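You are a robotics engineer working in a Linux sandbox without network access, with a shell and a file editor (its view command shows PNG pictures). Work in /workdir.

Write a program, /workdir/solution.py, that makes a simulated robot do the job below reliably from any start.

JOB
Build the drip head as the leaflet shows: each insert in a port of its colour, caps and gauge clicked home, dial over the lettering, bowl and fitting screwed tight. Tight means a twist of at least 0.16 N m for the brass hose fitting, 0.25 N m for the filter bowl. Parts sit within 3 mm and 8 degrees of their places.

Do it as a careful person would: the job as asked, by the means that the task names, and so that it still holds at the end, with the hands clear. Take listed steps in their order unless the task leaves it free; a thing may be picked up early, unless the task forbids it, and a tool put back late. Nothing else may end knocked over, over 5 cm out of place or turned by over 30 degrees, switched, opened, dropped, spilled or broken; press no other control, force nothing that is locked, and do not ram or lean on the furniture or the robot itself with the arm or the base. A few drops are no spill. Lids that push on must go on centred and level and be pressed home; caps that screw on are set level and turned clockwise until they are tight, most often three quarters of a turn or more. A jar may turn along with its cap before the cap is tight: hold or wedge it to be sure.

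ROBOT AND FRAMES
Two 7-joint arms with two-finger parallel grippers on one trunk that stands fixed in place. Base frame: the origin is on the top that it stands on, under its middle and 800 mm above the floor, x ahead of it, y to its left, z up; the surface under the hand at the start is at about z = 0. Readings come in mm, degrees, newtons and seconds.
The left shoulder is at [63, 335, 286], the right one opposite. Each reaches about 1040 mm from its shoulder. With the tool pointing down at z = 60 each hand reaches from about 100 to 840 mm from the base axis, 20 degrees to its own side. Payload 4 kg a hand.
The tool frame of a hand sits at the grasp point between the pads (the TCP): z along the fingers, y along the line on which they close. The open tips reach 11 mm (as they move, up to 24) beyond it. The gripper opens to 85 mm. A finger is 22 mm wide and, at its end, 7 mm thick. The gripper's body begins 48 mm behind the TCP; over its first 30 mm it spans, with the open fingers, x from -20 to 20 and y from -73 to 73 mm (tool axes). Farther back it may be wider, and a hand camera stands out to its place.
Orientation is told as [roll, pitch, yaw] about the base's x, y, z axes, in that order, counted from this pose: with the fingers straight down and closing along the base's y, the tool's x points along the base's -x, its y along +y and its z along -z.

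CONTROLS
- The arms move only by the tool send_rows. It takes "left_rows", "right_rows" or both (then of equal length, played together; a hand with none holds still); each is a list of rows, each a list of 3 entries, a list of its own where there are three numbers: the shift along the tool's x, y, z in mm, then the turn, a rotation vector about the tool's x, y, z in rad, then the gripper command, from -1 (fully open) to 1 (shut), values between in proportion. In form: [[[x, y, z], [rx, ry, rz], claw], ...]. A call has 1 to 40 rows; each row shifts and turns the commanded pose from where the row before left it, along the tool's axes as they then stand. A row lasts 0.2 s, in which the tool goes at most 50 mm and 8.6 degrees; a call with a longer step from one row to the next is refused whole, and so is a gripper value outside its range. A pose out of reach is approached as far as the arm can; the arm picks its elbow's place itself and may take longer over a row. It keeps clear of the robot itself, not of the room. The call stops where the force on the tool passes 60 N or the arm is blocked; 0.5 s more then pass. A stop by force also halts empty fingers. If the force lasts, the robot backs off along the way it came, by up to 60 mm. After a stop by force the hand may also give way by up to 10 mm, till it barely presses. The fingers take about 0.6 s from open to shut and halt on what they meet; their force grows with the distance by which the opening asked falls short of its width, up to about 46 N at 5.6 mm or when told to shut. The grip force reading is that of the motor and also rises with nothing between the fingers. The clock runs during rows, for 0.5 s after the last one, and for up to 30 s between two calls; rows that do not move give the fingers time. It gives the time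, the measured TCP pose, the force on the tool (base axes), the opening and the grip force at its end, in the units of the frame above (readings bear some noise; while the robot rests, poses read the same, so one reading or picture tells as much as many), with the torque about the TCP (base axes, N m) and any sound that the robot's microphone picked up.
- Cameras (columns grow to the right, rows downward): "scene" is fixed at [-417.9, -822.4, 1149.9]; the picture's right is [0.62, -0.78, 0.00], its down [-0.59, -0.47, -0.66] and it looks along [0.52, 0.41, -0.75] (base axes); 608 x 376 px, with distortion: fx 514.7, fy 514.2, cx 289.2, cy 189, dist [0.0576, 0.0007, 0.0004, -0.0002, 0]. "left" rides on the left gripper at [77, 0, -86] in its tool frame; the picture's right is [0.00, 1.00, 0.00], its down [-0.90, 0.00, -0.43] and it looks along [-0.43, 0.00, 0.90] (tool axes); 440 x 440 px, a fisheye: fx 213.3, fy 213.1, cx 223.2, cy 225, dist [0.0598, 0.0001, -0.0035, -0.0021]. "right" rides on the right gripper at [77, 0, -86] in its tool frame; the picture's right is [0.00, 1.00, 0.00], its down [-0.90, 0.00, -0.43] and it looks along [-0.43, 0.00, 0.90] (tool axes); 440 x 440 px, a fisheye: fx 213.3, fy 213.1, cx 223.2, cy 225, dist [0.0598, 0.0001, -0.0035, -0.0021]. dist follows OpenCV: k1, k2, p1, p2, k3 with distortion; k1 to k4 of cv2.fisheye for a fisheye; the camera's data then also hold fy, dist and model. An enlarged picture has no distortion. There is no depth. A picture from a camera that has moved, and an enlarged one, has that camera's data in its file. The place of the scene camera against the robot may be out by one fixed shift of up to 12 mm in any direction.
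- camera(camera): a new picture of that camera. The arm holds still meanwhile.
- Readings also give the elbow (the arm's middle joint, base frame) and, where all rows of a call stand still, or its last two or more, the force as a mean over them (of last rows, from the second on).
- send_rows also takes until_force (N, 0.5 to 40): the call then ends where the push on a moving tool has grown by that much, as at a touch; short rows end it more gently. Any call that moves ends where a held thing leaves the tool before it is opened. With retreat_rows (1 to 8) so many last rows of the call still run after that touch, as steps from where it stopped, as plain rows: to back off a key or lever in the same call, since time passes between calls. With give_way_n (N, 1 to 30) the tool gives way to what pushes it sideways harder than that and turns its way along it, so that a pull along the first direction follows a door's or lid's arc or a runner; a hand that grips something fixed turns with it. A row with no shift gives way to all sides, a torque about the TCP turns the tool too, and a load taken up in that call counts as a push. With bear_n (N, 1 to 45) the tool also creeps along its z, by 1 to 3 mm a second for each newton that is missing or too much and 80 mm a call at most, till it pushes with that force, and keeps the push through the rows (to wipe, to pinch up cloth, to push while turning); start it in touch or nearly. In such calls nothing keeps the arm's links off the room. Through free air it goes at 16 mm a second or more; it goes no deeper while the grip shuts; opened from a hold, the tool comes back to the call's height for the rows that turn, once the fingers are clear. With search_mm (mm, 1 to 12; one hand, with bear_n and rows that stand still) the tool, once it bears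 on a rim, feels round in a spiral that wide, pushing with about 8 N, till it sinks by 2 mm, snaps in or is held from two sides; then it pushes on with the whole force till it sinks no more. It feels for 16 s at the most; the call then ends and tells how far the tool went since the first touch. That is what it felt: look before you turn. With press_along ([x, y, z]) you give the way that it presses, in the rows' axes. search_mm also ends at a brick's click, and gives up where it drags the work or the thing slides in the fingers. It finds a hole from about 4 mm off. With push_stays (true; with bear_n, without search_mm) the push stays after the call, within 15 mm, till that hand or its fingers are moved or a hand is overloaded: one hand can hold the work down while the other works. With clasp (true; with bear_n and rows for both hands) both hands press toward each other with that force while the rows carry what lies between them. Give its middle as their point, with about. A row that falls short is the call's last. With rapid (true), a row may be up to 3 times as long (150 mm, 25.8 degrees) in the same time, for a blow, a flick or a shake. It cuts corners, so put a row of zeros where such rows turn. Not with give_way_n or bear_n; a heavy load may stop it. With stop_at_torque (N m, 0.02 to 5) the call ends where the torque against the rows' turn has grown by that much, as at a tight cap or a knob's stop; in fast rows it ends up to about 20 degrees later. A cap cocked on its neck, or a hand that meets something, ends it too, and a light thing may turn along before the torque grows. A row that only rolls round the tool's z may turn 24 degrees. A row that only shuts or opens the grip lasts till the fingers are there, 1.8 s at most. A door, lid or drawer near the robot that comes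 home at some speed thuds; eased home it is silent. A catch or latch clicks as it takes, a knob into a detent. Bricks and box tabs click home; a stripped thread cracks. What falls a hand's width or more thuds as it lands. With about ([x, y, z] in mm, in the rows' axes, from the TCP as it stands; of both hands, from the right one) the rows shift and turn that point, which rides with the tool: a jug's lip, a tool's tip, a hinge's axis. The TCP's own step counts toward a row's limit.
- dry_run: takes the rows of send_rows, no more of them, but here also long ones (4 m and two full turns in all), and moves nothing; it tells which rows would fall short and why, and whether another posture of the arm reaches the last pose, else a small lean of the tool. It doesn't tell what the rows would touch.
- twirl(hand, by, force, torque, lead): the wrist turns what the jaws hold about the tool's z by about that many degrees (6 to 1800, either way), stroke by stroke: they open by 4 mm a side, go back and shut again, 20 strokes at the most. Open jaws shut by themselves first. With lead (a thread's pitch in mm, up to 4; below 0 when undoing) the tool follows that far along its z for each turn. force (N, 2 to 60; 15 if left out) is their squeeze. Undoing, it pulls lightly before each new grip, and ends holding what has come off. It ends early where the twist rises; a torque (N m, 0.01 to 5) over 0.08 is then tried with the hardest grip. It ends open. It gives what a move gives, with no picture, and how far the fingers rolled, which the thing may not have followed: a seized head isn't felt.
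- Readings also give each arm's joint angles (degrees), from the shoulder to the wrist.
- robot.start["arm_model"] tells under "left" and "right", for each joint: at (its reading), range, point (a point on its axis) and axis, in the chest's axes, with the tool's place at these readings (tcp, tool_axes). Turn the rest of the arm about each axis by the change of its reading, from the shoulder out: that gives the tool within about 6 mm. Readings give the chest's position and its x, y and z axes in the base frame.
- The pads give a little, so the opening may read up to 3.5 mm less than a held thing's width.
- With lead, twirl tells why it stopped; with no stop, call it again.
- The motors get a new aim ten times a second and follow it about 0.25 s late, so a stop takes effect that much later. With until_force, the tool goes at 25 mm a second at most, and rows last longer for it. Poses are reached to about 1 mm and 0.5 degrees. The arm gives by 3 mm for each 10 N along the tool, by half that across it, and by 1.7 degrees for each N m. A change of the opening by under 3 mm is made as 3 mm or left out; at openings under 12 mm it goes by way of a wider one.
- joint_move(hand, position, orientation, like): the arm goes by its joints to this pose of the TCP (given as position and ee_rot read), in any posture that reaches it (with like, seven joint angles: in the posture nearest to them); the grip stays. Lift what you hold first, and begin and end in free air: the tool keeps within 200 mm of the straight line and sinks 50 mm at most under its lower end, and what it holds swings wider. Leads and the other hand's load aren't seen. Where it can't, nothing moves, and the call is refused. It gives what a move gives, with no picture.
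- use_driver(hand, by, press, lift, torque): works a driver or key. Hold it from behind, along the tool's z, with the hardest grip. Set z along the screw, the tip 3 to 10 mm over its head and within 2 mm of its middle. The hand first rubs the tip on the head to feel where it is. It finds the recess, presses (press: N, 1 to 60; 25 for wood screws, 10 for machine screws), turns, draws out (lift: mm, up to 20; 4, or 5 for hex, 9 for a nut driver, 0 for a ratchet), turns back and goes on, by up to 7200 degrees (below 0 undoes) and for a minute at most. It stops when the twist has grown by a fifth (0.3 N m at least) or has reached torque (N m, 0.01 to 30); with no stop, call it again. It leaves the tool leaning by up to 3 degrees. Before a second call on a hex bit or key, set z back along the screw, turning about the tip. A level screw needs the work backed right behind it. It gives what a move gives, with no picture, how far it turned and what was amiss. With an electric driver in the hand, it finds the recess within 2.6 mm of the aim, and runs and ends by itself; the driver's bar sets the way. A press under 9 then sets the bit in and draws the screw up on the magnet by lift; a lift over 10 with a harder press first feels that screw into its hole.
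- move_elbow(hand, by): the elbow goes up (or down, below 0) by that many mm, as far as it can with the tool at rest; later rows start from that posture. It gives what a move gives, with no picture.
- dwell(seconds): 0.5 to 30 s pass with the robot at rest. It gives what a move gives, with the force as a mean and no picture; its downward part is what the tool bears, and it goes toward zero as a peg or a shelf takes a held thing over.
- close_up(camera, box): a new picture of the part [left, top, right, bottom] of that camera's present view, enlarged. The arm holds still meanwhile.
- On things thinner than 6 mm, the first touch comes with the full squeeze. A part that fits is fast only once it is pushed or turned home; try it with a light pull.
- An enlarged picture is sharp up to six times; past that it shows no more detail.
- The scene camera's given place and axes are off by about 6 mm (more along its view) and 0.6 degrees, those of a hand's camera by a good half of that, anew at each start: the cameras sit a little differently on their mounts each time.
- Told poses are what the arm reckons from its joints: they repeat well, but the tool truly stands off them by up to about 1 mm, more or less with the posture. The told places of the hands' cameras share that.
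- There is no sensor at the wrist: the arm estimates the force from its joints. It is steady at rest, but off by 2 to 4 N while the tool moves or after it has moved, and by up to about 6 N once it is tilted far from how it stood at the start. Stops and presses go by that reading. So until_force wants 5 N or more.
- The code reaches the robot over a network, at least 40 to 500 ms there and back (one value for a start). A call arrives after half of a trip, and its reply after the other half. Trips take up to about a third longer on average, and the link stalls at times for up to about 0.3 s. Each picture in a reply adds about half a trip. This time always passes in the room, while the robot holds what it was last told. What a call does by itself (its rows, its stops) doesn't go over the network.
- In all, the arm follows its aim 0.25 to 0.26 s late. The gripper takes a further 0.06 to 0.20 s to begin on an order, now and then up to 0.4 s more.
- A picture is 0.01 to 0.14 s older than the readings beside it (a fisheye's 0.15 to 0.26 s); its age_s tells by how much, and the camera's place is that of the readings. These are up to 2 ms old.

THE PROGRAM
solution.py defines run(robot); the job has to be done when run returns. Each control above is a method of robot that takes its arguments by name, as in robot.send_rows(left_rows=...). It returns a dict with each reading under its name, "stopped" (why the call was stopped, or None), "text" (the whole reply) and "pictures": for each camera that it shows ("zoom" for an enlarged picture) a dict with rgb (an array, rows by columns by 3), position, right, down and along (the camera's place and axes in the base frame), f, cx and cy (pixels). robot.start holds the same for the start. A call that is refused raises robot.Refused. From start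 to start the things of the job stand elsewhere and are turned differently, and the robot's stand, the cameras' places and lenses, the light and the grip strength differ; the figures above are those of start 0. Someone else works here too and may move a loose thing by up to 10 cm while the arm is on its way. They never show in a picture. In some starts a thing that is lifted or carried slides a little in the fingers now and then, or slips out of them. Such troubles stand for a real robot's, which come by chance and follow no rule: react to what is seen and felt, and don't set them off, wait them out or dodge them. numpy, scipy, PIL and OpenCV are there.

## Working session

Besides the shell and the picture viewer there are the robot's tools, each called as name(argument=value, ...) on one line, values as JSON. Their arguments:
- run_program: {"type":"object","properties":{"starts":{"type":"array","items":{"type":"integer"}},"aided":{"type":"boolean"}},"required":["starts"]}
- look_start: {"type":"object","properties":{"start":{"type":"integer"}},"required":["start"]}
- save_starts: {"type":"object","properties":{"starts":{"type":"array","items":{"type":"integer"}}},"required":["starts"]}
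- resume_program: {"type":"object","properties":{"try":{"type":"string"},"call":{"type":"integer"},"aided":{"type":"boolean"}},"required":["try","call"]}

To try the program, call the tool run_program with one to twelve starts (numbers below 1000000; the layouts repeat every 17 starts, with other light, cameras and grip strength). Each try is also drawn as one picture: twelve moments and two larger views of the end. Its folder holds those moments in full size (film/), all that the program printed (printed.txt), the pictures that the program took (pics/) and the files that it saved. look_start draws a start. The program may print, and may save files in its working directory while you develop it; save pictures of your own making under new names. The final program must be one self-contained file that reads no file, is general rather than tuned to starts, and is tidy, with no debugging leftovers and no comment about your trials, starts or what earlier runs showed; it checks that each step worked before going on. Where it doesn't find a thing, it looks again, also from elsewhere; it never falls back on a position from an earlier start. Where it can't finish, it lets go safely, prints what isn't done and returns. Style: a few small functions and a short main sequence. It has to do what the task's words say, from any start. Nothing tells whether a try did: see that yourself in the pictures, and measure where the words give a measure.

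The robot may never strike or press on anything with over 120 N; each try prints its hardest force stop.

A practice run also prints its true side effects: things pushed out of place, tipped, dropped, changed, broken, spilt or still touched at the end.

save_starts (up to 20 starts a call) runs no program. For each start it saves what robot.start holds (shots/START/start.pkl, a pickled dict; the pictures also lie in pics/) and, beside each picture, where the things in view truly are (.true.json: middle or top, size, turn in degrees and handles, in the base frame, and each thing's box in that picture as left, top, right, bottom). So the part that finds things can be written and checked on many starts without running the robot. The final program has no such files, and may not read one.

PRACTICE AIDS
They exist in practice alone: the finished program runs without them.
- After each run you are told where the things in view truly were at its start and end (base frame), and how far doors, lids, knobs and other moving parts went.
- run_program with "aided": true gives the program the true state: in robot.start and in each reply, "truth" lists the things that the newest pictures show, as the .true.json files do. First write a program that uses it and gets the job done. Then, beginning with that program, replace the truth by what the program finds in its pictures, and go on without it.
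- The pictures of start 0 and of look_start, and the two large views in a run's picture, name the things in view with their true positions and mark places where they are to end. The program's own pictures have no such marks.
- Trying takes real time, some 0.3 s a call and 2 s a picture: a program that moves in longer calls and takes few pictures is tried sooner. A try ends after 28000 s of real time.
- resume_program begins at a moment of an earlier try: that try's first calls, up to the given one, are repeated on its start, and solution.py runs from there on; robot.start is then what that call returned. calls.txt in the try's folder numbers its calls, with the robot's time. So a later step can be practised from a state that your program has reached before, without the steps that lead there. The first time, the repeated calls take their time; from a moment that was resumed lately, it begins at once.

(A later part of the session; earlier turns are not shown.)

View /workdir/v/a.png

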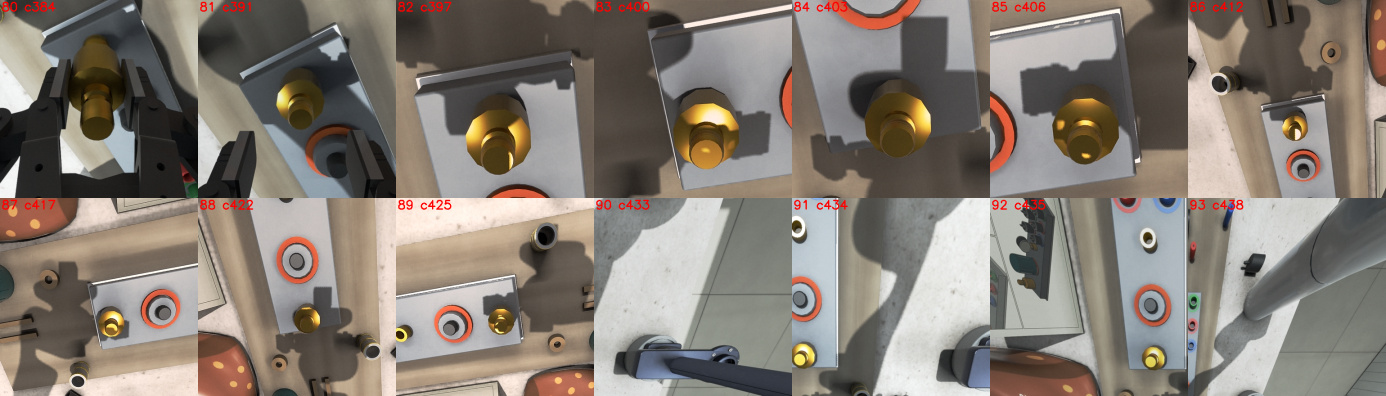

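```bash
cd /workdir && ls && wc -l src/*.py && cat src/10_base.py src/20_outline.py
```

```text
__pycache__
build.sh
calib.pkl
cloud.pkl
d1.py
d2.py
d3.py
d4.py
d5.py
d6.py
d7.py
d8.py
d9.py
ed.py
exp
found0.pkl
found1.pkl
found10.pkl
found2.pkl
found3.pkl
found4.pkl
found5.pkl
found6.pkl
found7.pkl
found8.pkl
found9.pkl
g0.py
g1.pkl
g1.py
g2.pkl
g2.py
g3.pkl
g3.py
g4.pkl
g4.py
g5.py
g6.py
geo_files.json
geofit.py
lay.py
lg.sh
lib0.py
mk.sh
montage.py
o0.txt
o1.txt
offl.py
p.out
pics
rp.py
runs
sh.py
shots
solution.py
solution_042.py
src
src_029
src_038
src_041
src_042
start0
t1.py
t10.py
t11.py
t12.py
t13.py
t14.py
t15.py
t16.py
t17.py
t18.py
t19.py
t2.py
t20.py
t21.py
t22.py
t23.py
t24.py
t25.py
t26.py
t27.py
t28.py
t29.py
t3.py
t30.py
t31.py
t32.py
t4.py
t5.py
t6.py
t7.py
t8.py
t9.py
tools.py
v
zs.py
zv.py
  119 src/10_base.py
   65 src/20_outline.py
  272 src/30_arm.py
  169 src/40_sight.py
  140 src/50_world.py
  235 src/55_find.py
  217 src/60_bench.py
  221 src/65_plan.py
  357 src/70_work.py
   58 src/80_main.py
 1853 total
"""Builds the drip head of the leaflet with two arms and their hand cameras.

Lengths are in mm and angles in degrees. A pose is a 4x4 matrix in the base frame. A part's
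own frame has its origin in the middle of its foot and z along its axis.
"""
import contextlib
import functools
import itertools

import cv2
import numpy as np
from numpy.linalg import inv, norm
from scipy import ndimage, optimize
from scipy.spatial.transform import Rotation

X, Y, Z = np.eye(3)
FLAT = X + Y


class Trouble(Exception):
    """A step did not work out."""


# ---------------------------------------------------------------- geometry

def unit(v):
    return v / np.maximum(norm(v, axis=-1, keepdims=True), 1e-9)


def pose(place=(0, 0, 0), axes=np.eye(3)):
    T = np.eye(4)
    T[:3, :3], T[:3, 3] = axes, place
    return T


def turn(axis, degrees=1.0):
    return pose(axes=Rotation.from_rotvec(np.multiply(axis, degrees), degrees=True).as_matrix())


def rotvec(T):
    return Rotation.from_matrix(T[:3, :3]).as_rotvec(degrees=True)


def raised(T, height):
    return pose(height * Z) @ T


def pivoted(T, frame, axis, angles):
    """The pose T, turned by each of the angles about an axis of another frame."""
    return [frame @ turn(axis, a) @ inv(frame) @ T for a in angles]


def carry(T, points):
    """Points moved by one pose, or by each of a stack of poses."""
    return np.asarray(points, float) @ np.swapaxes(T[..., :3, :3], -1, -2) + T[..., None, :3, 3]


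def angle(a, b):
    return np.degrees(np.arccos(np.clip(np.sum(unit(a) * unit(b), axis=-1), -1, 1)))


def compass(direction):
    """The angle of a direction about z, counted from x."""
    return np.degrees(np.arctan2(direction[..., 1], direction[..., 0]))


def swing(a, b):
    """The shortest turn that takes direction a to direction b."""
    return turn(unit(np.cross(a, b)), angle(a, b))


def lattice(xs, ys, zs):
    return np.array(list(itertools.product(xs, ys, zs)), float)


def patch(reach, step):
    """A level square of points round the origin."""
    line = np.arange(-reach, reach + step / 2, step)
    return lattice(line, line, [0])


def rectangle(x, y, heights):
    """The corners of a rectangle of those half sizes round the z axis, at each of the heights."""
    return lattice((-x, x), (-y, y), heights)


def rod(start, end, radius):
    """A solid cylinder: its pose, radius and half length."""
    start, end = np.array(start, float), np.array(end, float)
    way = end - start
    return (pose((start + end) / 2) @ swing(Z, way if way[2] >= 0 else -way),
            np.array([radius, norm(way) / 2]))


def box(low, high):
    """A solid box: its pose and half sizes."""
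    return pose(np.add(low, high) / 2), np.subtract(high, low) / 2


def placed(T, solids):
    return [(T @ frame, half) for frame, half in solids]


def distance(points, solids):
    """The signed distance from each point to the nearest of the solids."""
    flat = points.reshape(-1, 3).T
    nearest = np.full(flat.shape[1], 1e3)
    for frame, half in solids:
        local = frame[:3, :3].T @ flat - (frame[:3, 3] @ frame[:3, :3])[:, None]
        if len(half) == 2:
            local = np.array([np.sqrt(local[0] ** 2 + local[1] ** 2), local[2]])
        over = np.abs(local) - half[:, None]
        gaps = np.sqrt((np.maximum(over, 0) ** 2).sum(0)) + np.minimum(over.max(0), 0)
        nearest = np.minimum(nearest, gaps)
    return nearest.reshape(points.shape[:-1])


def nearby(solids, points, margin):
    return [solid for solid in solids if distance(points, [solid]).min() < margin]


# ---------------------------------------------------------------- shapes and their outlines

def turned(profile, rings=(), frame=np.eye(4)):
    """A turned piece: its pose, its profile of (radius, z) from the foot up, and further rings."""
    return frame, profile, rings


def circle(radius, z, spacing):
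    a = np.linspace(0, 2 * np.pi, max(int(2 * np.pi * radius / spacing), 4), endpoint=False)
    out = np.stack([np.cos(a), np.sin(a), 0 * a], -1)
    return np.array([radius * out + z * Z, np.cross(Z, out)])


def contour(profile, rings, eye, spacing):
    """Points and tangents on a turned piece's silhouette, sharp creases and further rings."""
    closed = np.array([(0, profile[0][1]), *profile, (0, profile[-1][1])])
    faces = unit(np.diff(closed, axis=0))[:, ::-1] * (1, -1)
    lines = [circle(r, z, spacing) for r, z in rings]
    for (r, z), below, above in zip(profile, faces, faces[1:]):
        ring = circle(r, z, spacing)
        sight = np.stack([ring[0, :, :2] @ eye[:2] / r - r, eye[2] - ring[0, :, 2]], -1)
        fronts = (sight @ below > 0).astype(int) + (sight @ above > 0)
        lines.append(ring[:, (fronts == 1) | (fronts == 2) & (r > 9 and below @ above < 0.5)])
    for (r0, z0), (r1, z1) in zip(profile, profile[1:]):
        length = np.hypot(r1 - r0, z1 - z0)
        if z1 > z0 and length > 4:
            lean = (r0 + (r1 - r0) / (z1 - z0) * (eye[2] - z0)) / max(np.hypot(*eye[:2]), 1e-6)
            t = np.linspace(0.1, 0.9, int(length / spacing) + 2)[:, None]
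            for side in (-1, 1) if abs(lean) < 1 else ():
                a = np.arctan2(eye[1], eye[0]) + side * np.arccos(lean)
                out = np.array([np.cos(a), np.sin(a), 0])
                start, end = r0 * out + z0 * Z, r1 * out + z1 * Z
                lines.append([start + t * (end - start), unit(end - start) + 0 * t])
    return np.concatenate(lines, axis=1)


def hidden(points, eye, solids, steps=np.geomspace(1, 300, 40)):
    """For each point, whether one of the solids lies between it and the eye."""
    way = eye - points
    steps = np.minimum(np.array(steps)[:, None], norm(way, axis=-1) - 30)
    rays = points + steps[..., None] * unit(way)
    if len(solids) > 8 and len(points):
        solids = nearby(solids, rays.mean(1), norm(points - points.mean(0), axis=1).max())
    return distance(rays, solids).min(0) < -0.2


class Shape:
    """A thing made of turned pieces."""

    def __init__(self, *pieces):
        self.pieces = pieces
        self.solids = [(frame @ pose((z0 + z1) / 2 * Z), np.array([min(r0, r1), (z1 - z0) / 2]))
                       for frame, profile, _ in pieces
                       for (r0, z0), (r1, z1) in zip(profile, profile[1:]) if z1 > z0]

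    def outline(self, eye, spacing):
        """The points and tangents of the edges that an eye sees; all in the shape's own frame."""
        lines = []
        for frame, profile, rings in self.pieces:
            points, tangents = contour(profile, rings, carry(inv(frame), [eye])[0], spacing)
            lines.append([carry(frame, points), tangents @ frame[:3, :3].T])
        lines = np.concatenate(lines, axis=1)
        return lines[:, ~hidden(lines[0], eye, self.solids, (1, 2, 4, 8, 14, 22, 32, 45))]
```

```bash
cd /workdir && cat src/30_arm.py src/40_sight.py
```

```text
# ---------------------------------------------------------------- the robot

DOWN = turn(Y, 180)
SHOULDERS = {"left": np.array([60., 330., 286.]), "right": np.array([60., -330., 286.])}
UPPER_ARM, FOREARM, WRIST_TO_TCP = 421, 314, 310
EASY_POSTURE = [-60, 13, 0, 85, 0, 82, -30]
FULL_OPENING = 85.0
TRUNK = [rod((0, 0, 0), (0, 0, 100), 49), box((-85, -35, 85), (70, 35, 115)),
         rod((-10, 0, 100), (-190, 0, 800), 32)]
TRUNK += [rod(s * FLAT, s + (0, 0, 50), 49) for s in SHOULDERS.values()]
TRUNK += [rod(s - (0, 0, 60), s + (0, 0, 50), 66) for s in SHOULDERS.values()]


def tip_reach(opening):
    """How far the finger tips stand out beyond the TCP."""
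    return np.sqrt(57.15 ** 2 - (opening / 2 - 5.5) ** 2) - 33.15


def finger_points(opening):
    """Points on the two fingers, in the tool's frame."""
    inner, tip = opening / 2, tip_reach(opening)
    one = np.vstack([lattice(np.linspace(-11, 11, 5), (inner, inner + 7), [tip]),
                     lattice((-11, 0, 11), (inner, inner + 7), tip - np.array([9, 18, 28, 37])),
                     lattice((-8, 8), [inner + 13], tip - np.array([7, 17, 27, 37]))])
    return np.vstack([one, one * (1, -1, 1)])


def finger_solids(opening):
    """The fingers, their links and the palm as boxes that hide what is behind them."""
    inner, tip = opening / 2, tip_reach(opening)
    one = [box((-11.5, inner - 0.3, tip - 38), (11.5, inner + 8, tip + 0.5)),
           box((-9, inner, tip - 38), (9, inner + 14, tip - 5)),
           box((-18, inner - 2, tip - 100), (18, inner + 33, tip - 37))]
    return one + placed(turn(Z, 180), one) + [box((-21, -42, -100), (21, 42, -47))]


def body_points(opening):
    """Points on the rest of the hand, its camera and the wrist, in the tool's frame."""
    inner, tip = opening / 2, tip_reach(opening)
    knuckle, hinge = np.array([inner + 32, tip - 45]), np.array([62 + inner / 4, tip - 95])
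    link = [(x, side * y, z) for y, z in np.linspace(knuckle, hinge, 5)
            for x in (-17, 0, 17) for side in (-1, 1)]
    ring = np.radians(np.arange(0, 360, 30))
    profile = (38, 100), (38, 130), (39, 165), (39, 200), (42, 240), (55, 280), (58, 325)
    wrist = [(r * np.cos(a), r * np.sin(a), -z) for a in ring for r, z in profile]
    return np.vstack([link, wrist,
                      lattice((-14, 14), (-inner - 16, -inner, inner, inner + 16), [tip - 42]),
                      lattice((-20, 20), (-28, -10, 10, 28), (-48, -65, -82)),
                      lattice([63], (-13, 0, 13), [-93]), lattice([85], (-13, 0, 13), [-83]),
                      lattice([98], (-13, 0, 13), [-106]),
                      lattice((-54, -32), (-16, 0, 16), (-83, -119)),
                      lattice((50, 77), (-45, -22, 0, 22, 45), (-130, -168))])


def clearance(tools, points, solids):
    """For each tool pose, the least gap between points on the hand and the solids."""
    points = carry(tools, points)
    return distance(points, nearby(solids, points.reshape(-1, 3)[::13], 50)).min(-1)


def strain(side, tools):
    """For each tool pose, how near the arm comes to its limits: 0 at ease, 1 at a limit."""
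    shoulder, along = SHOULDERS[side], tools[..., :3, 2]
    wrist = tools[..., :3, 3] - WRIST_TO_TCP * along
    span = norm(wrist - shoulder, axis=-1, keepdims=True)
    out = (wrist - shoulder) / span
    middle = (span ** 2 + UPPER_ARM ** 2 - FOREARM ** 2) / (2 * span)
    rise = np.sqrt(np.maximum(UPPER_ARM ** 2 - middle ** 2, 0))
    elbow = shoulder + middle * out + rise * unit(Z - out * out[..., 2:])
    behind = (shoulder[0] - wrist[..., 0]) / 60 - 0.5
    roll = angle(tools[..., :3, 1], np.cross(out, Z))
    return np.max([(300 - span[..., 0]) / 50, (span[..., 0] - 660) / 66, behind, (roll - 145) / 30,
                   (angle(wrist - elbow, along) - 85) / 27, 0 * behind], axis=0)


def tilt_and_yaw(tool):
    """The inverse of `tool_pose`."""
    tilt = swing(-Z, tool[:3, 2])
    return rotvec(tilt), rotvec(tilt.T @ pose(axes=tool[:3, :3]) @ DOWN)[2]


def tool_pose(place, yaw=0.0, tilt=(0, 0, 0)):
    """The tool pointing down, turned by the yaw and then tilted by a rotation vector."""
    return pose(place) @ turn(tilt) @ turn(Z, yaw) @ DOWN


def camera_pose(picture):
    u, _, v = np.linalg.svd(np.column_stack([picture[axis] for axis in ("right", "down", "along")]))
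    return pose(picture["position"], u @ v)


class Hand:
    """One arm: its commanded pose, its last readings and its camera's correction."""

    def __init__(self, robot, side):
        self.robot, self.side = robot, side
        self.asked = FULL_OPENING
        self.mount = np.eye(4)
        self.load = np.zeros((0, 3))
        self.failures = []
        self.bearing = self.clicked = False
        self.aim = np.eye(4)
        self.note(robot.start)
        self.lens = robot.start["pictures"][side]
        self.camera = inv(self.pose) @ camera_pose(self.lens)

    def note(self, reply, touching=False):
        """Takes in a reply; the aim follows the arm where the two have parted."""
        self.reply = reply
        self.clicked |= "snap" in reply.get("heard", "")
        angles = Rotation.from_euler("xyz", self.read("ee_rot"), degrees=True)
        self.pose = pose(self.read("position"), angles.as_matrix()) @ DOWN
        off = inv(self.aim) @ self.pose
        parted = norm(off[:3, 3]) > 2.0 or norm(rotvec(off)) > 1.2
        if reply["stopped"] or (parted and not touching):
            self.aim = self.pose
        return reply

    def read(self, name):
        return np.array(self.reply[f"{self.side}_{name}"], float)

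    def rows(self, path, step, step_turn=8.0, step_down=16.0):
        """The rows that lead from the present aim through the poses."""
        rows, now = [], self.aim
        for goal in path:
            leg = inv(now) @ goal
            spin = rotvec(leg)
            count = 1 + int(max(norm(leg[:3, 3]) / step, norm(spin) / step_turn,
                                (now - goal)[2, 3] / step_down))
            for k in range(count):
                shift = turn(spin, k / count)[:3, :3].T @ leg[:3, 3] / count
                rows.append([shift.tolist(), np.radians(spin / count).tolist(),
                             1 - 2 * self.asked / FULL_OPENING])
            now = goal
        return rows

    def send(self, path, step=40.0, touching=False, **options):
        """Moves through the poses; tells why the move stopped early, if it did."""
        rows, self.aim = self.rows(path, step), path[-1]
        for first in range(0, len(rows), 40):
            reply = self.robot.send_rows(**{f"{self.side}_rows": rows[first:first + 40]}, **options)
            if reply["stopped"]:
                break
        return self.note(reply, touching)["stopped"]

    def move(self, *path, step=40.0):
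        """Moves through free air."""
        stopped = self.send(path + path[-1:], step)
        if stopped and "left the tool" in stopped and not len(self.load):
            stopped = self.send(path + path[-1:], step)
        if stopped:
            raise Trouble(f"the {self.side} arm was stopped: {stopped}")

    def settle(self, goal):
        """Moves to a pose and makes up for what the arm lags behind its aim."""
        self.move(goal, step=15)
        for _ in range(2):
            miss = goal[:3, 3] - self.pose[:3, 3]
            if norm(miss[:2]) > 0.4:
                self.move(pose(miss) @ self.aim)

    def feel(self, shift, force=7):
        """Moves slowly until it touches something; tells whether it did."""
        stopped = self.send([pose(shift) @ self.aim] * 2, step=4, until_force=force)
        if stopped and "left the tool" in stopped and len(self.load):
            raise Trouble(f"the part slipped out of the {self.side} hand")
        return bool(stopped)

    def grip(self, opening):
        """Drives the fingers to an opening; tells the one at which they stop."""
        self.asked = float(np.clip(opening, 0, FULL_OPENING))
        self.send([self.aim], touching=True)
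        return self.read("opening")

    def reaches(self, path):
        rows = self.rows(path, 4000, 170, 4000)
        return "fall short" not in self.robot.dry_run(**{f"{self.side}_rows": rows})["text"]

    def look(self, points):
        """An enlarged picture that takes in the points."""
        local = carry(inv(self.pose @ self.camera @ self.mount), points)
        bent = np.radians(angle(local, Z))[:, None]
        bent *= 1 + self.lens["dist"][0] * bent ** 2
        pixels = self.lens["f"] * bent * unit(local[:, :2]) + (self.lens["cx"], self.lens["cy"])
        size = len(self.lens["rgb"])
        half = np.clip(np.ptp(pixels, axis=0).max() / 2, size / 12, size / 3)
        middle = np.clip((pixels.min(0) + pixels.max(0)) / 2, half, size - half)
        bounds = np.concatenate([middle - half, middle + half]).round().astype(int)
        reply = self.robot.close_up(camera=self.side, box=bounds.tolist())
        return View(reply["pictures"]["zoom"], self)

    @property
    def twisted(self):
        """Whether the arm has drifted into a posture that leaves its joints little room."""
        return (abs(self.read("joint angles")[[0, 2, 4]]) > (135, 95, 125)).any()

    def unwind(self, place, yaw):
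        """Goes by the joints to a pose in free air, in the arm's easy posture."""
        for _ in range(6):
            with contextlib.suppress(self.robot.Refused):
                self.note(self.robot.joint_move(hand=self.side, position=place,
                                                orientation=[0, 0, yaw], like=EASY_POSTURE))
                self.aim = self.pose
                return

    def solids(self):
        """The arm as an obstacle to the other one."""
        tip, elbow = self.pose[:3, 3], self.read("elbow")
        wrist = tip - WRIST_TO_TCP * self.pose[:3, 2]
        return [rod(SHOULDERS[self.side], elbow, 55), rod(elbow, wrist, 55), rod(wrist, tip, 90)]

    def crossings(self, start, goal, height, bulge):
        """Ways between two poses at a height, round the shoulder; the least wound one first."""
        shoulder = SHOULDERS[self.side]
        ends = np.array([start[:3, 3], goal[:3, 3]]) - shoulder
        radius, bearing = np.hypot(*ends.T[:2]), compass(ends)
        (tilt0, yaw0), (tilt1, yaw1) = tilt_and_yaw(start), tilt_and_yaw(goal)
        sense = 1 if self.side == "left" else -1
        wound = sense * self.read("joint angles")[[4, 6]].sum() + bearing[1] - bearing[0]
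        spin = (yaw1 - yaw0 + 180) % 360 - 180
        for spin in sorted((spin, spin - 360, spin + 360), key=lambda s: abs(wound - s))[:2]:
            path = []
            for t in np.linspace(0, 1, 9):
                place = (1 - t) * ends[0] + t * ends[1] + bulge * np.sin(np.pi * t) * X
                place[:2] *= max(1, min(*radius, 260) / np.hypot(*place[:2]))
                place += shoulder
                place[2] = max(place[2], height)
                path.append(tool_pose(place, yaw0 + t * spin, (1 - t) * tilt0 + t * tilt1))
            yield [start, *path, goal]

    def gaps(self, path, solids):
        """For each leg of a path, the gaps between the hand, with its load, and the solids."""
        tools = np.array([pose((1 - t) * a[:3, 3] + t * b[:3, 3], b[:3, :3])
                          for a, b in zip(path, path[1:]) for t in (0.25, 0.5, 0.75, 1)])
        points = np.vstack([finger_points(self.asked)[::4], body_points(self.asked), self.load])
        return clearance(tools, points, solids).reshape(-1, 4)

    def outlet(self, tool, solids):
        """The tool pose or, under an overhang, one beside it from which the hand can rise."""
        least, rise = min(self.gaps([tool, tool], solids).min(), 4) - 1, max(290 - tool[2, 3], 0)
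        shifts = patch(120, 30)
        asides = np.array([pose(shift) @ tool for shift in shifts])
        costs = norm(shifts, axis=1) * (1 + 2 * strain(self.side, asides) ** 4)
        for aside in asides[np.argsort(costs)]:
            path = [tool, aside, raised(aside, rise / 2), raised(aside, rise)]
            if self.gaps(path, solids).min() > least:
                return aside
        return tool

    def travel(self, goal, solids, then=()):
        """Goes over the solids to a pose, if those in `then` are in reach from there.

        Roomy ways are preferred to tight ones, and low ones to high ones. Tells whether it arrived.
        """
        first, last = self.outlet(self.aim, solids), self.outlet(goal, solids)
        start = min(self.gaps([first, first], solids).min(), 2) - 2
        heights = np.unique(np.maximum(min(self.aim[2, 3], goal[2, 3]), (0, 150, 200, 260, 340)))
        rooms = (12, np.inf), (5, 12)
        for (least, most), height, bulge in itertools.product(rooms, heights, (0, 70)):
            for path in self.crossings(first, last, height, bulge):
                up, *across, down, aside = self.gaps(path + [goal], solids).min(1)
                if (up > start and least < min(across) <= most and min(down, aside) > 0
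                        and self.reaches([*path, goal, *then])):
                    self.move(*path, goal)
                    return np.allclose(self.aim, goal, atol=(0.04, 0.04, 0.04, 5))
        return False

    def wariness(self, tools):
        """For each tool pose, how much it is like those in which the hand has had trouble."""
        apart = norm(tools[:, None] - np.reshape(self.failures, (-1, 4, 4)), axis=2)
        alike = apart < (0.6, 0.6, 0.4, 40)
        return (alike[..., 3] + 2 * alike.all(-1)).sum(1)


# ---------------------------------------------------------------- seeing

GREY, BLACK = "grey", "black"


def sample(image, pixels):
    """The values of a picture at the pixels, in any number."""
    count = pixels.size // 2
    rows = np.resize(np.float32(pixels), (count // 256 + 1, 256, 2))
    values = cv2.remap(image, rows, None, cv2.INTER_LINEAR, borderMode=cv2.BORDER_REPLICATE)
    return np.float32(values).reshape(rows.size // 2, -1)[:count].reshape(*pixels.shape[:-1], -1)


class View:
    """An enlarged picture of a hand's camera."""

    def __init__(self, picture, hand):
        self.hand, self.told = hand, camera_pose(picture)
        self.focal, self.centre = picture["f"], np.array([picture["cx"], picture["cy"]])
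        self.size = np.array(picture["rgb"].shape[1::-1])
        self.soft = cv2.GaussianBlur(np.uint8(picture["rgb"]), (0, 0), 1.5)
        window = int(45 * self.scale(self.target(20)))
        self.light = ndimage.maximum_filter(self.soft.max(-1), window).clip(1)
        self.tone = np.sqrt(np.float32(picture["rgb"]) + 4)
        self.fingers = placed(hand.pose, finger_solids(hand.read("opening")))

    @property
    def camera(self):
        return self.told @ self.hand.mount

    @property
    def eye(self):
        return self.camera[:3, 3]

    def rays(self, vectors):
        lens = np.array([[self.focal, 0, self.centre[0]], [0, self.focal, self.centre[1]], Z])
        return vectors @ (self.camera[:3, :3] @ lens.T)

    def pixels(self, points):
        rays = self.rays(points - self.eye)
        return rays[..., :2] / np.maximum(rays[..., 2:], 1)

    def shows(self, points, margin=0):
        pixels = self.pixels(points)
        return ((pixels > margin) & (pixels < self.size - 1 - margin)).all(-1)

    def target(self, height):
        """The point at that height in the middle of the picture."""
        ray = self.camera[:3, :3] @ [*((self.size / 2 - self.centre) / self.focal), 1]
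        return self.eye + ray * (height - self.camera[2, 3]) / ray[2]

    def scale(self, point):
        """Pixels to the millimetre at that point."""
        return self.focal / max((point - self.eye) @ self.camera[:3, 2], 1)

    @functools.lru_cache(32)
    def field(self, blur):
        """The direction of the edges as a doubled angle; its length is 1 on a clear edge."""
        tone = cv2.GaussianBlur(self.tone, (0, 0), blur)
        dx = cv2.Sobel(tone, -1, 1, 0, ksize=1, scale=blur / 2)
        dy = cv2.Sobel(tone, -1, 0, 1, ksize=1, scale=blur / 2)
        xx, xy, yy = (np.einsum("ijk,ijk->ij", a, b) for a, b in ((dx, dx), (dx, dy), (dy, dy)))
        energy = np.maximum(xx + yy, 0.35 * cv2.GaussianBlur(xx + yy, (0, 0), 1.5 * blur)) + 0.01
        return np.dstack([(xx - yy) / energy, 2 * xy / energy])

    def tint(self, points, colour):
        """How like a colour the picture is at the points, from 0 to 1."""
        pixels = self.pixels(points)
        rgb = sample(self.soft, pixels)
        saturation = np.ptp(rgb, axis=-1) / (rgb.max(-1) + 12)
        if colour in (GREY, BLACK):
            dark = np.clip((0.9 - rgb.max(-1) / sample(self.light, pixels)[..., 0]) / 0.2, 0, 1)
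            return np.clip((0.3 - saturation) / 0.12, 0, 1) * (dark if colour == BLACK else 1)
        hue = cv2.cvtColor(rgb.reshape(1, -1, 3), cv2.COLOR_RGB2HSV)[0, :, 0]
        off = np.abs((hue.reshape(saturation.shape) - colour[0] + 180) % 360 - 180)
        return np.clip((26 - off) / 12, 0, 1) * np.clip(2 * saturation / colour[1] - 1, 0, 1)

    def stripes(self, arcs):
        """How finely striped the picture is along some arcs that run side by side."""
        tone = sample(self.tone, self.pixels(arcs)).mean((0, 2))
        return np.abs(tone - ndimage.median_filter(tone, 9)).mean()

    def trace(self, shape, T, spacing, screens=None):
        """A shape's outline in this view: points in space and their normals in the picture."""
        inverse = inv(T)
        points, tangents = shape.outline(carry(inverse, [self.eye])[0], spacing)
        points, tangents = carry(T, points), tangents @ T[:3, :3].T
        if screens is not None:
            seen = self.shows(points, 3) & ~hidden(points, self.eye, self.fingers + screens)
            points, tangents = points[seen], tangents[seen]
        along = unit(self.pixels(points + 0.1 * tangents) - self.pixels(points))
        return points, along[:, ::-1] * (1, -1)

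    def agreement(self, points, normals, blur, shifts=np.zeros((1, 3))):
        """How well edges in the picture follow an outline under each of the shifts."""
        if len(points) < 10:
            return np.zeros(len(shifts))
        nx, ny = normals.T
        doubled = np.stack([nx * nx - ny * ny, 2 * nx * ny], -1)
        doubled = np.float32(doubled - doubled.mean(0)).ravel()
        u, v, w = (np.float32(self.rays(points - self.eye)).T[:, None]
                   + np.float32(self.rays(shifts)).T[..., None])
        field = self.field(max(1, round(2 * blur * self.scale(points[0])) / 2))
        found = cv2.remap(field, u / w, v / w, cv2.INTER_LINEAR)
        return found.reshape(len(shifts), -1) @ doubled / max(doubled @ doubled, 0.7 * len(points))

    def edges(self, pixels, normals, reach):
        """How far along its normal each pixel is from the likeliest edge, and how sure that is."""
        steps = np.arange(-reach - 1.5, reach + 1.6, 0.5)
        tone = sample(cv2.GaussianBlur(self.tone, (0, 0), 1.0),
                      pixels[:, None] + steps[:, None] * normals[:, None])
        slope = norm(tone[:, 2:] - tone[:, :-2], axis=-1)
        before, here, after, steps = slope[:, :-2], slope[:, 1:-1], slope[:, 2:], steps[2:-2]
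        peaks = here * (here >= np.maximum(before, after))
        best = np.arange(len(pixels)), (np.sqrt(peaks) * np.exp(-(steps / reach) ** 2)).argmax(1)
        bend = np.maximum(2 * here[best] - before[best] - after[best], 1e-6)
        offsets = steps[best[1]] + 0.25 * np.clip((after[best] - before[best]) / bend, -1, 1)
        return offsets, np.clip((peaks[best] - 0.05) / 0.2, 0, 1)


def nudge(frame, change):
    """A small shift and turn, told in the axes of `frame`."""
    return frame @ pose(change[:3]) @ turn(change[3:]) @ inv(frame)


def refine(shape, T, views, frame, spread, screens=(), reaches=(3, 2, 1.2, 0.8, 0.6)):
    """Fits a pose to the edges; `spread` is how far it may shift and turn in `frame`."""
    change, prior = np.zeros(6), 1 / np.square(spread)
    for reach in reaches:
        now = nudge(frame, change)
        slopes, gaps, weights = [np.zeros((0, 6))], [[]], [[]]
        for view in views:
            points, normals = view.trace(shape, now @ T, 1.5, list(screens))
            if len(points) > 5:
                pixels, scale = view.pixels(points), view.scale(points[0])
                offsets, sure = view.edges(pixels, normals, max(reach * scale, 2))
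                steps = np.array([nudge(frame, change + 0.01 * e) for e in np.eye(6)])
                moved = view.pixels(carry(steps @ inv(now), points)) - pixels
                slopes.append((moved * normals).sum(-1).T / 0.01 / scale)
                gaps.append(offsets / scale)
                weights.append(sure * min(scale / 3, 1) ** 2)
        slopes, gaps, weights = map(np.concatenate, (slopes, gaps, weights))
        step = np.zeros(6)
        for _ in range(6):
            trust = 4 * weights / (1 + ((gaps - slopes @ step) / (0.35 * reach)) ** 2)
            step = np.linalg.solve(slopes.T * trust @ slopes + np.diag(prior),
                                   slopes.T @ (trust * gaps) - prior * change)
        change += step
    return nudge(frame, change) @ T


def match(shape, T, view, screens=()):
    """How well a view bears out a pose: near 1 at best, near 0 if there is nothing."""
    return view.agreement(*view.trace(shape, T, 1.5, list(screens)), 0.4)[0]


def sweep(shape, T, shifts, view, blur, screens=None):
    """The agreement of a view with a pose under each of many small shifts."""
    return view.agreement(*view.trace(shape, T, 2.5 * blur, screens), blur, shifts)


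def shifted(shape, tries, views, shifts, screens=(), blur=0.8):
    """The best of some poses, each under all of the shifts."""
    scores = np.array([sum(sweep(shape, T, shifts, view, blur, list(screens)) for view in views)
                       for T in tries])
    which, where = np.unravel_index(scores.argmax(), scores.shape)
    return pose(shifts[where]) @ tries[which]
```

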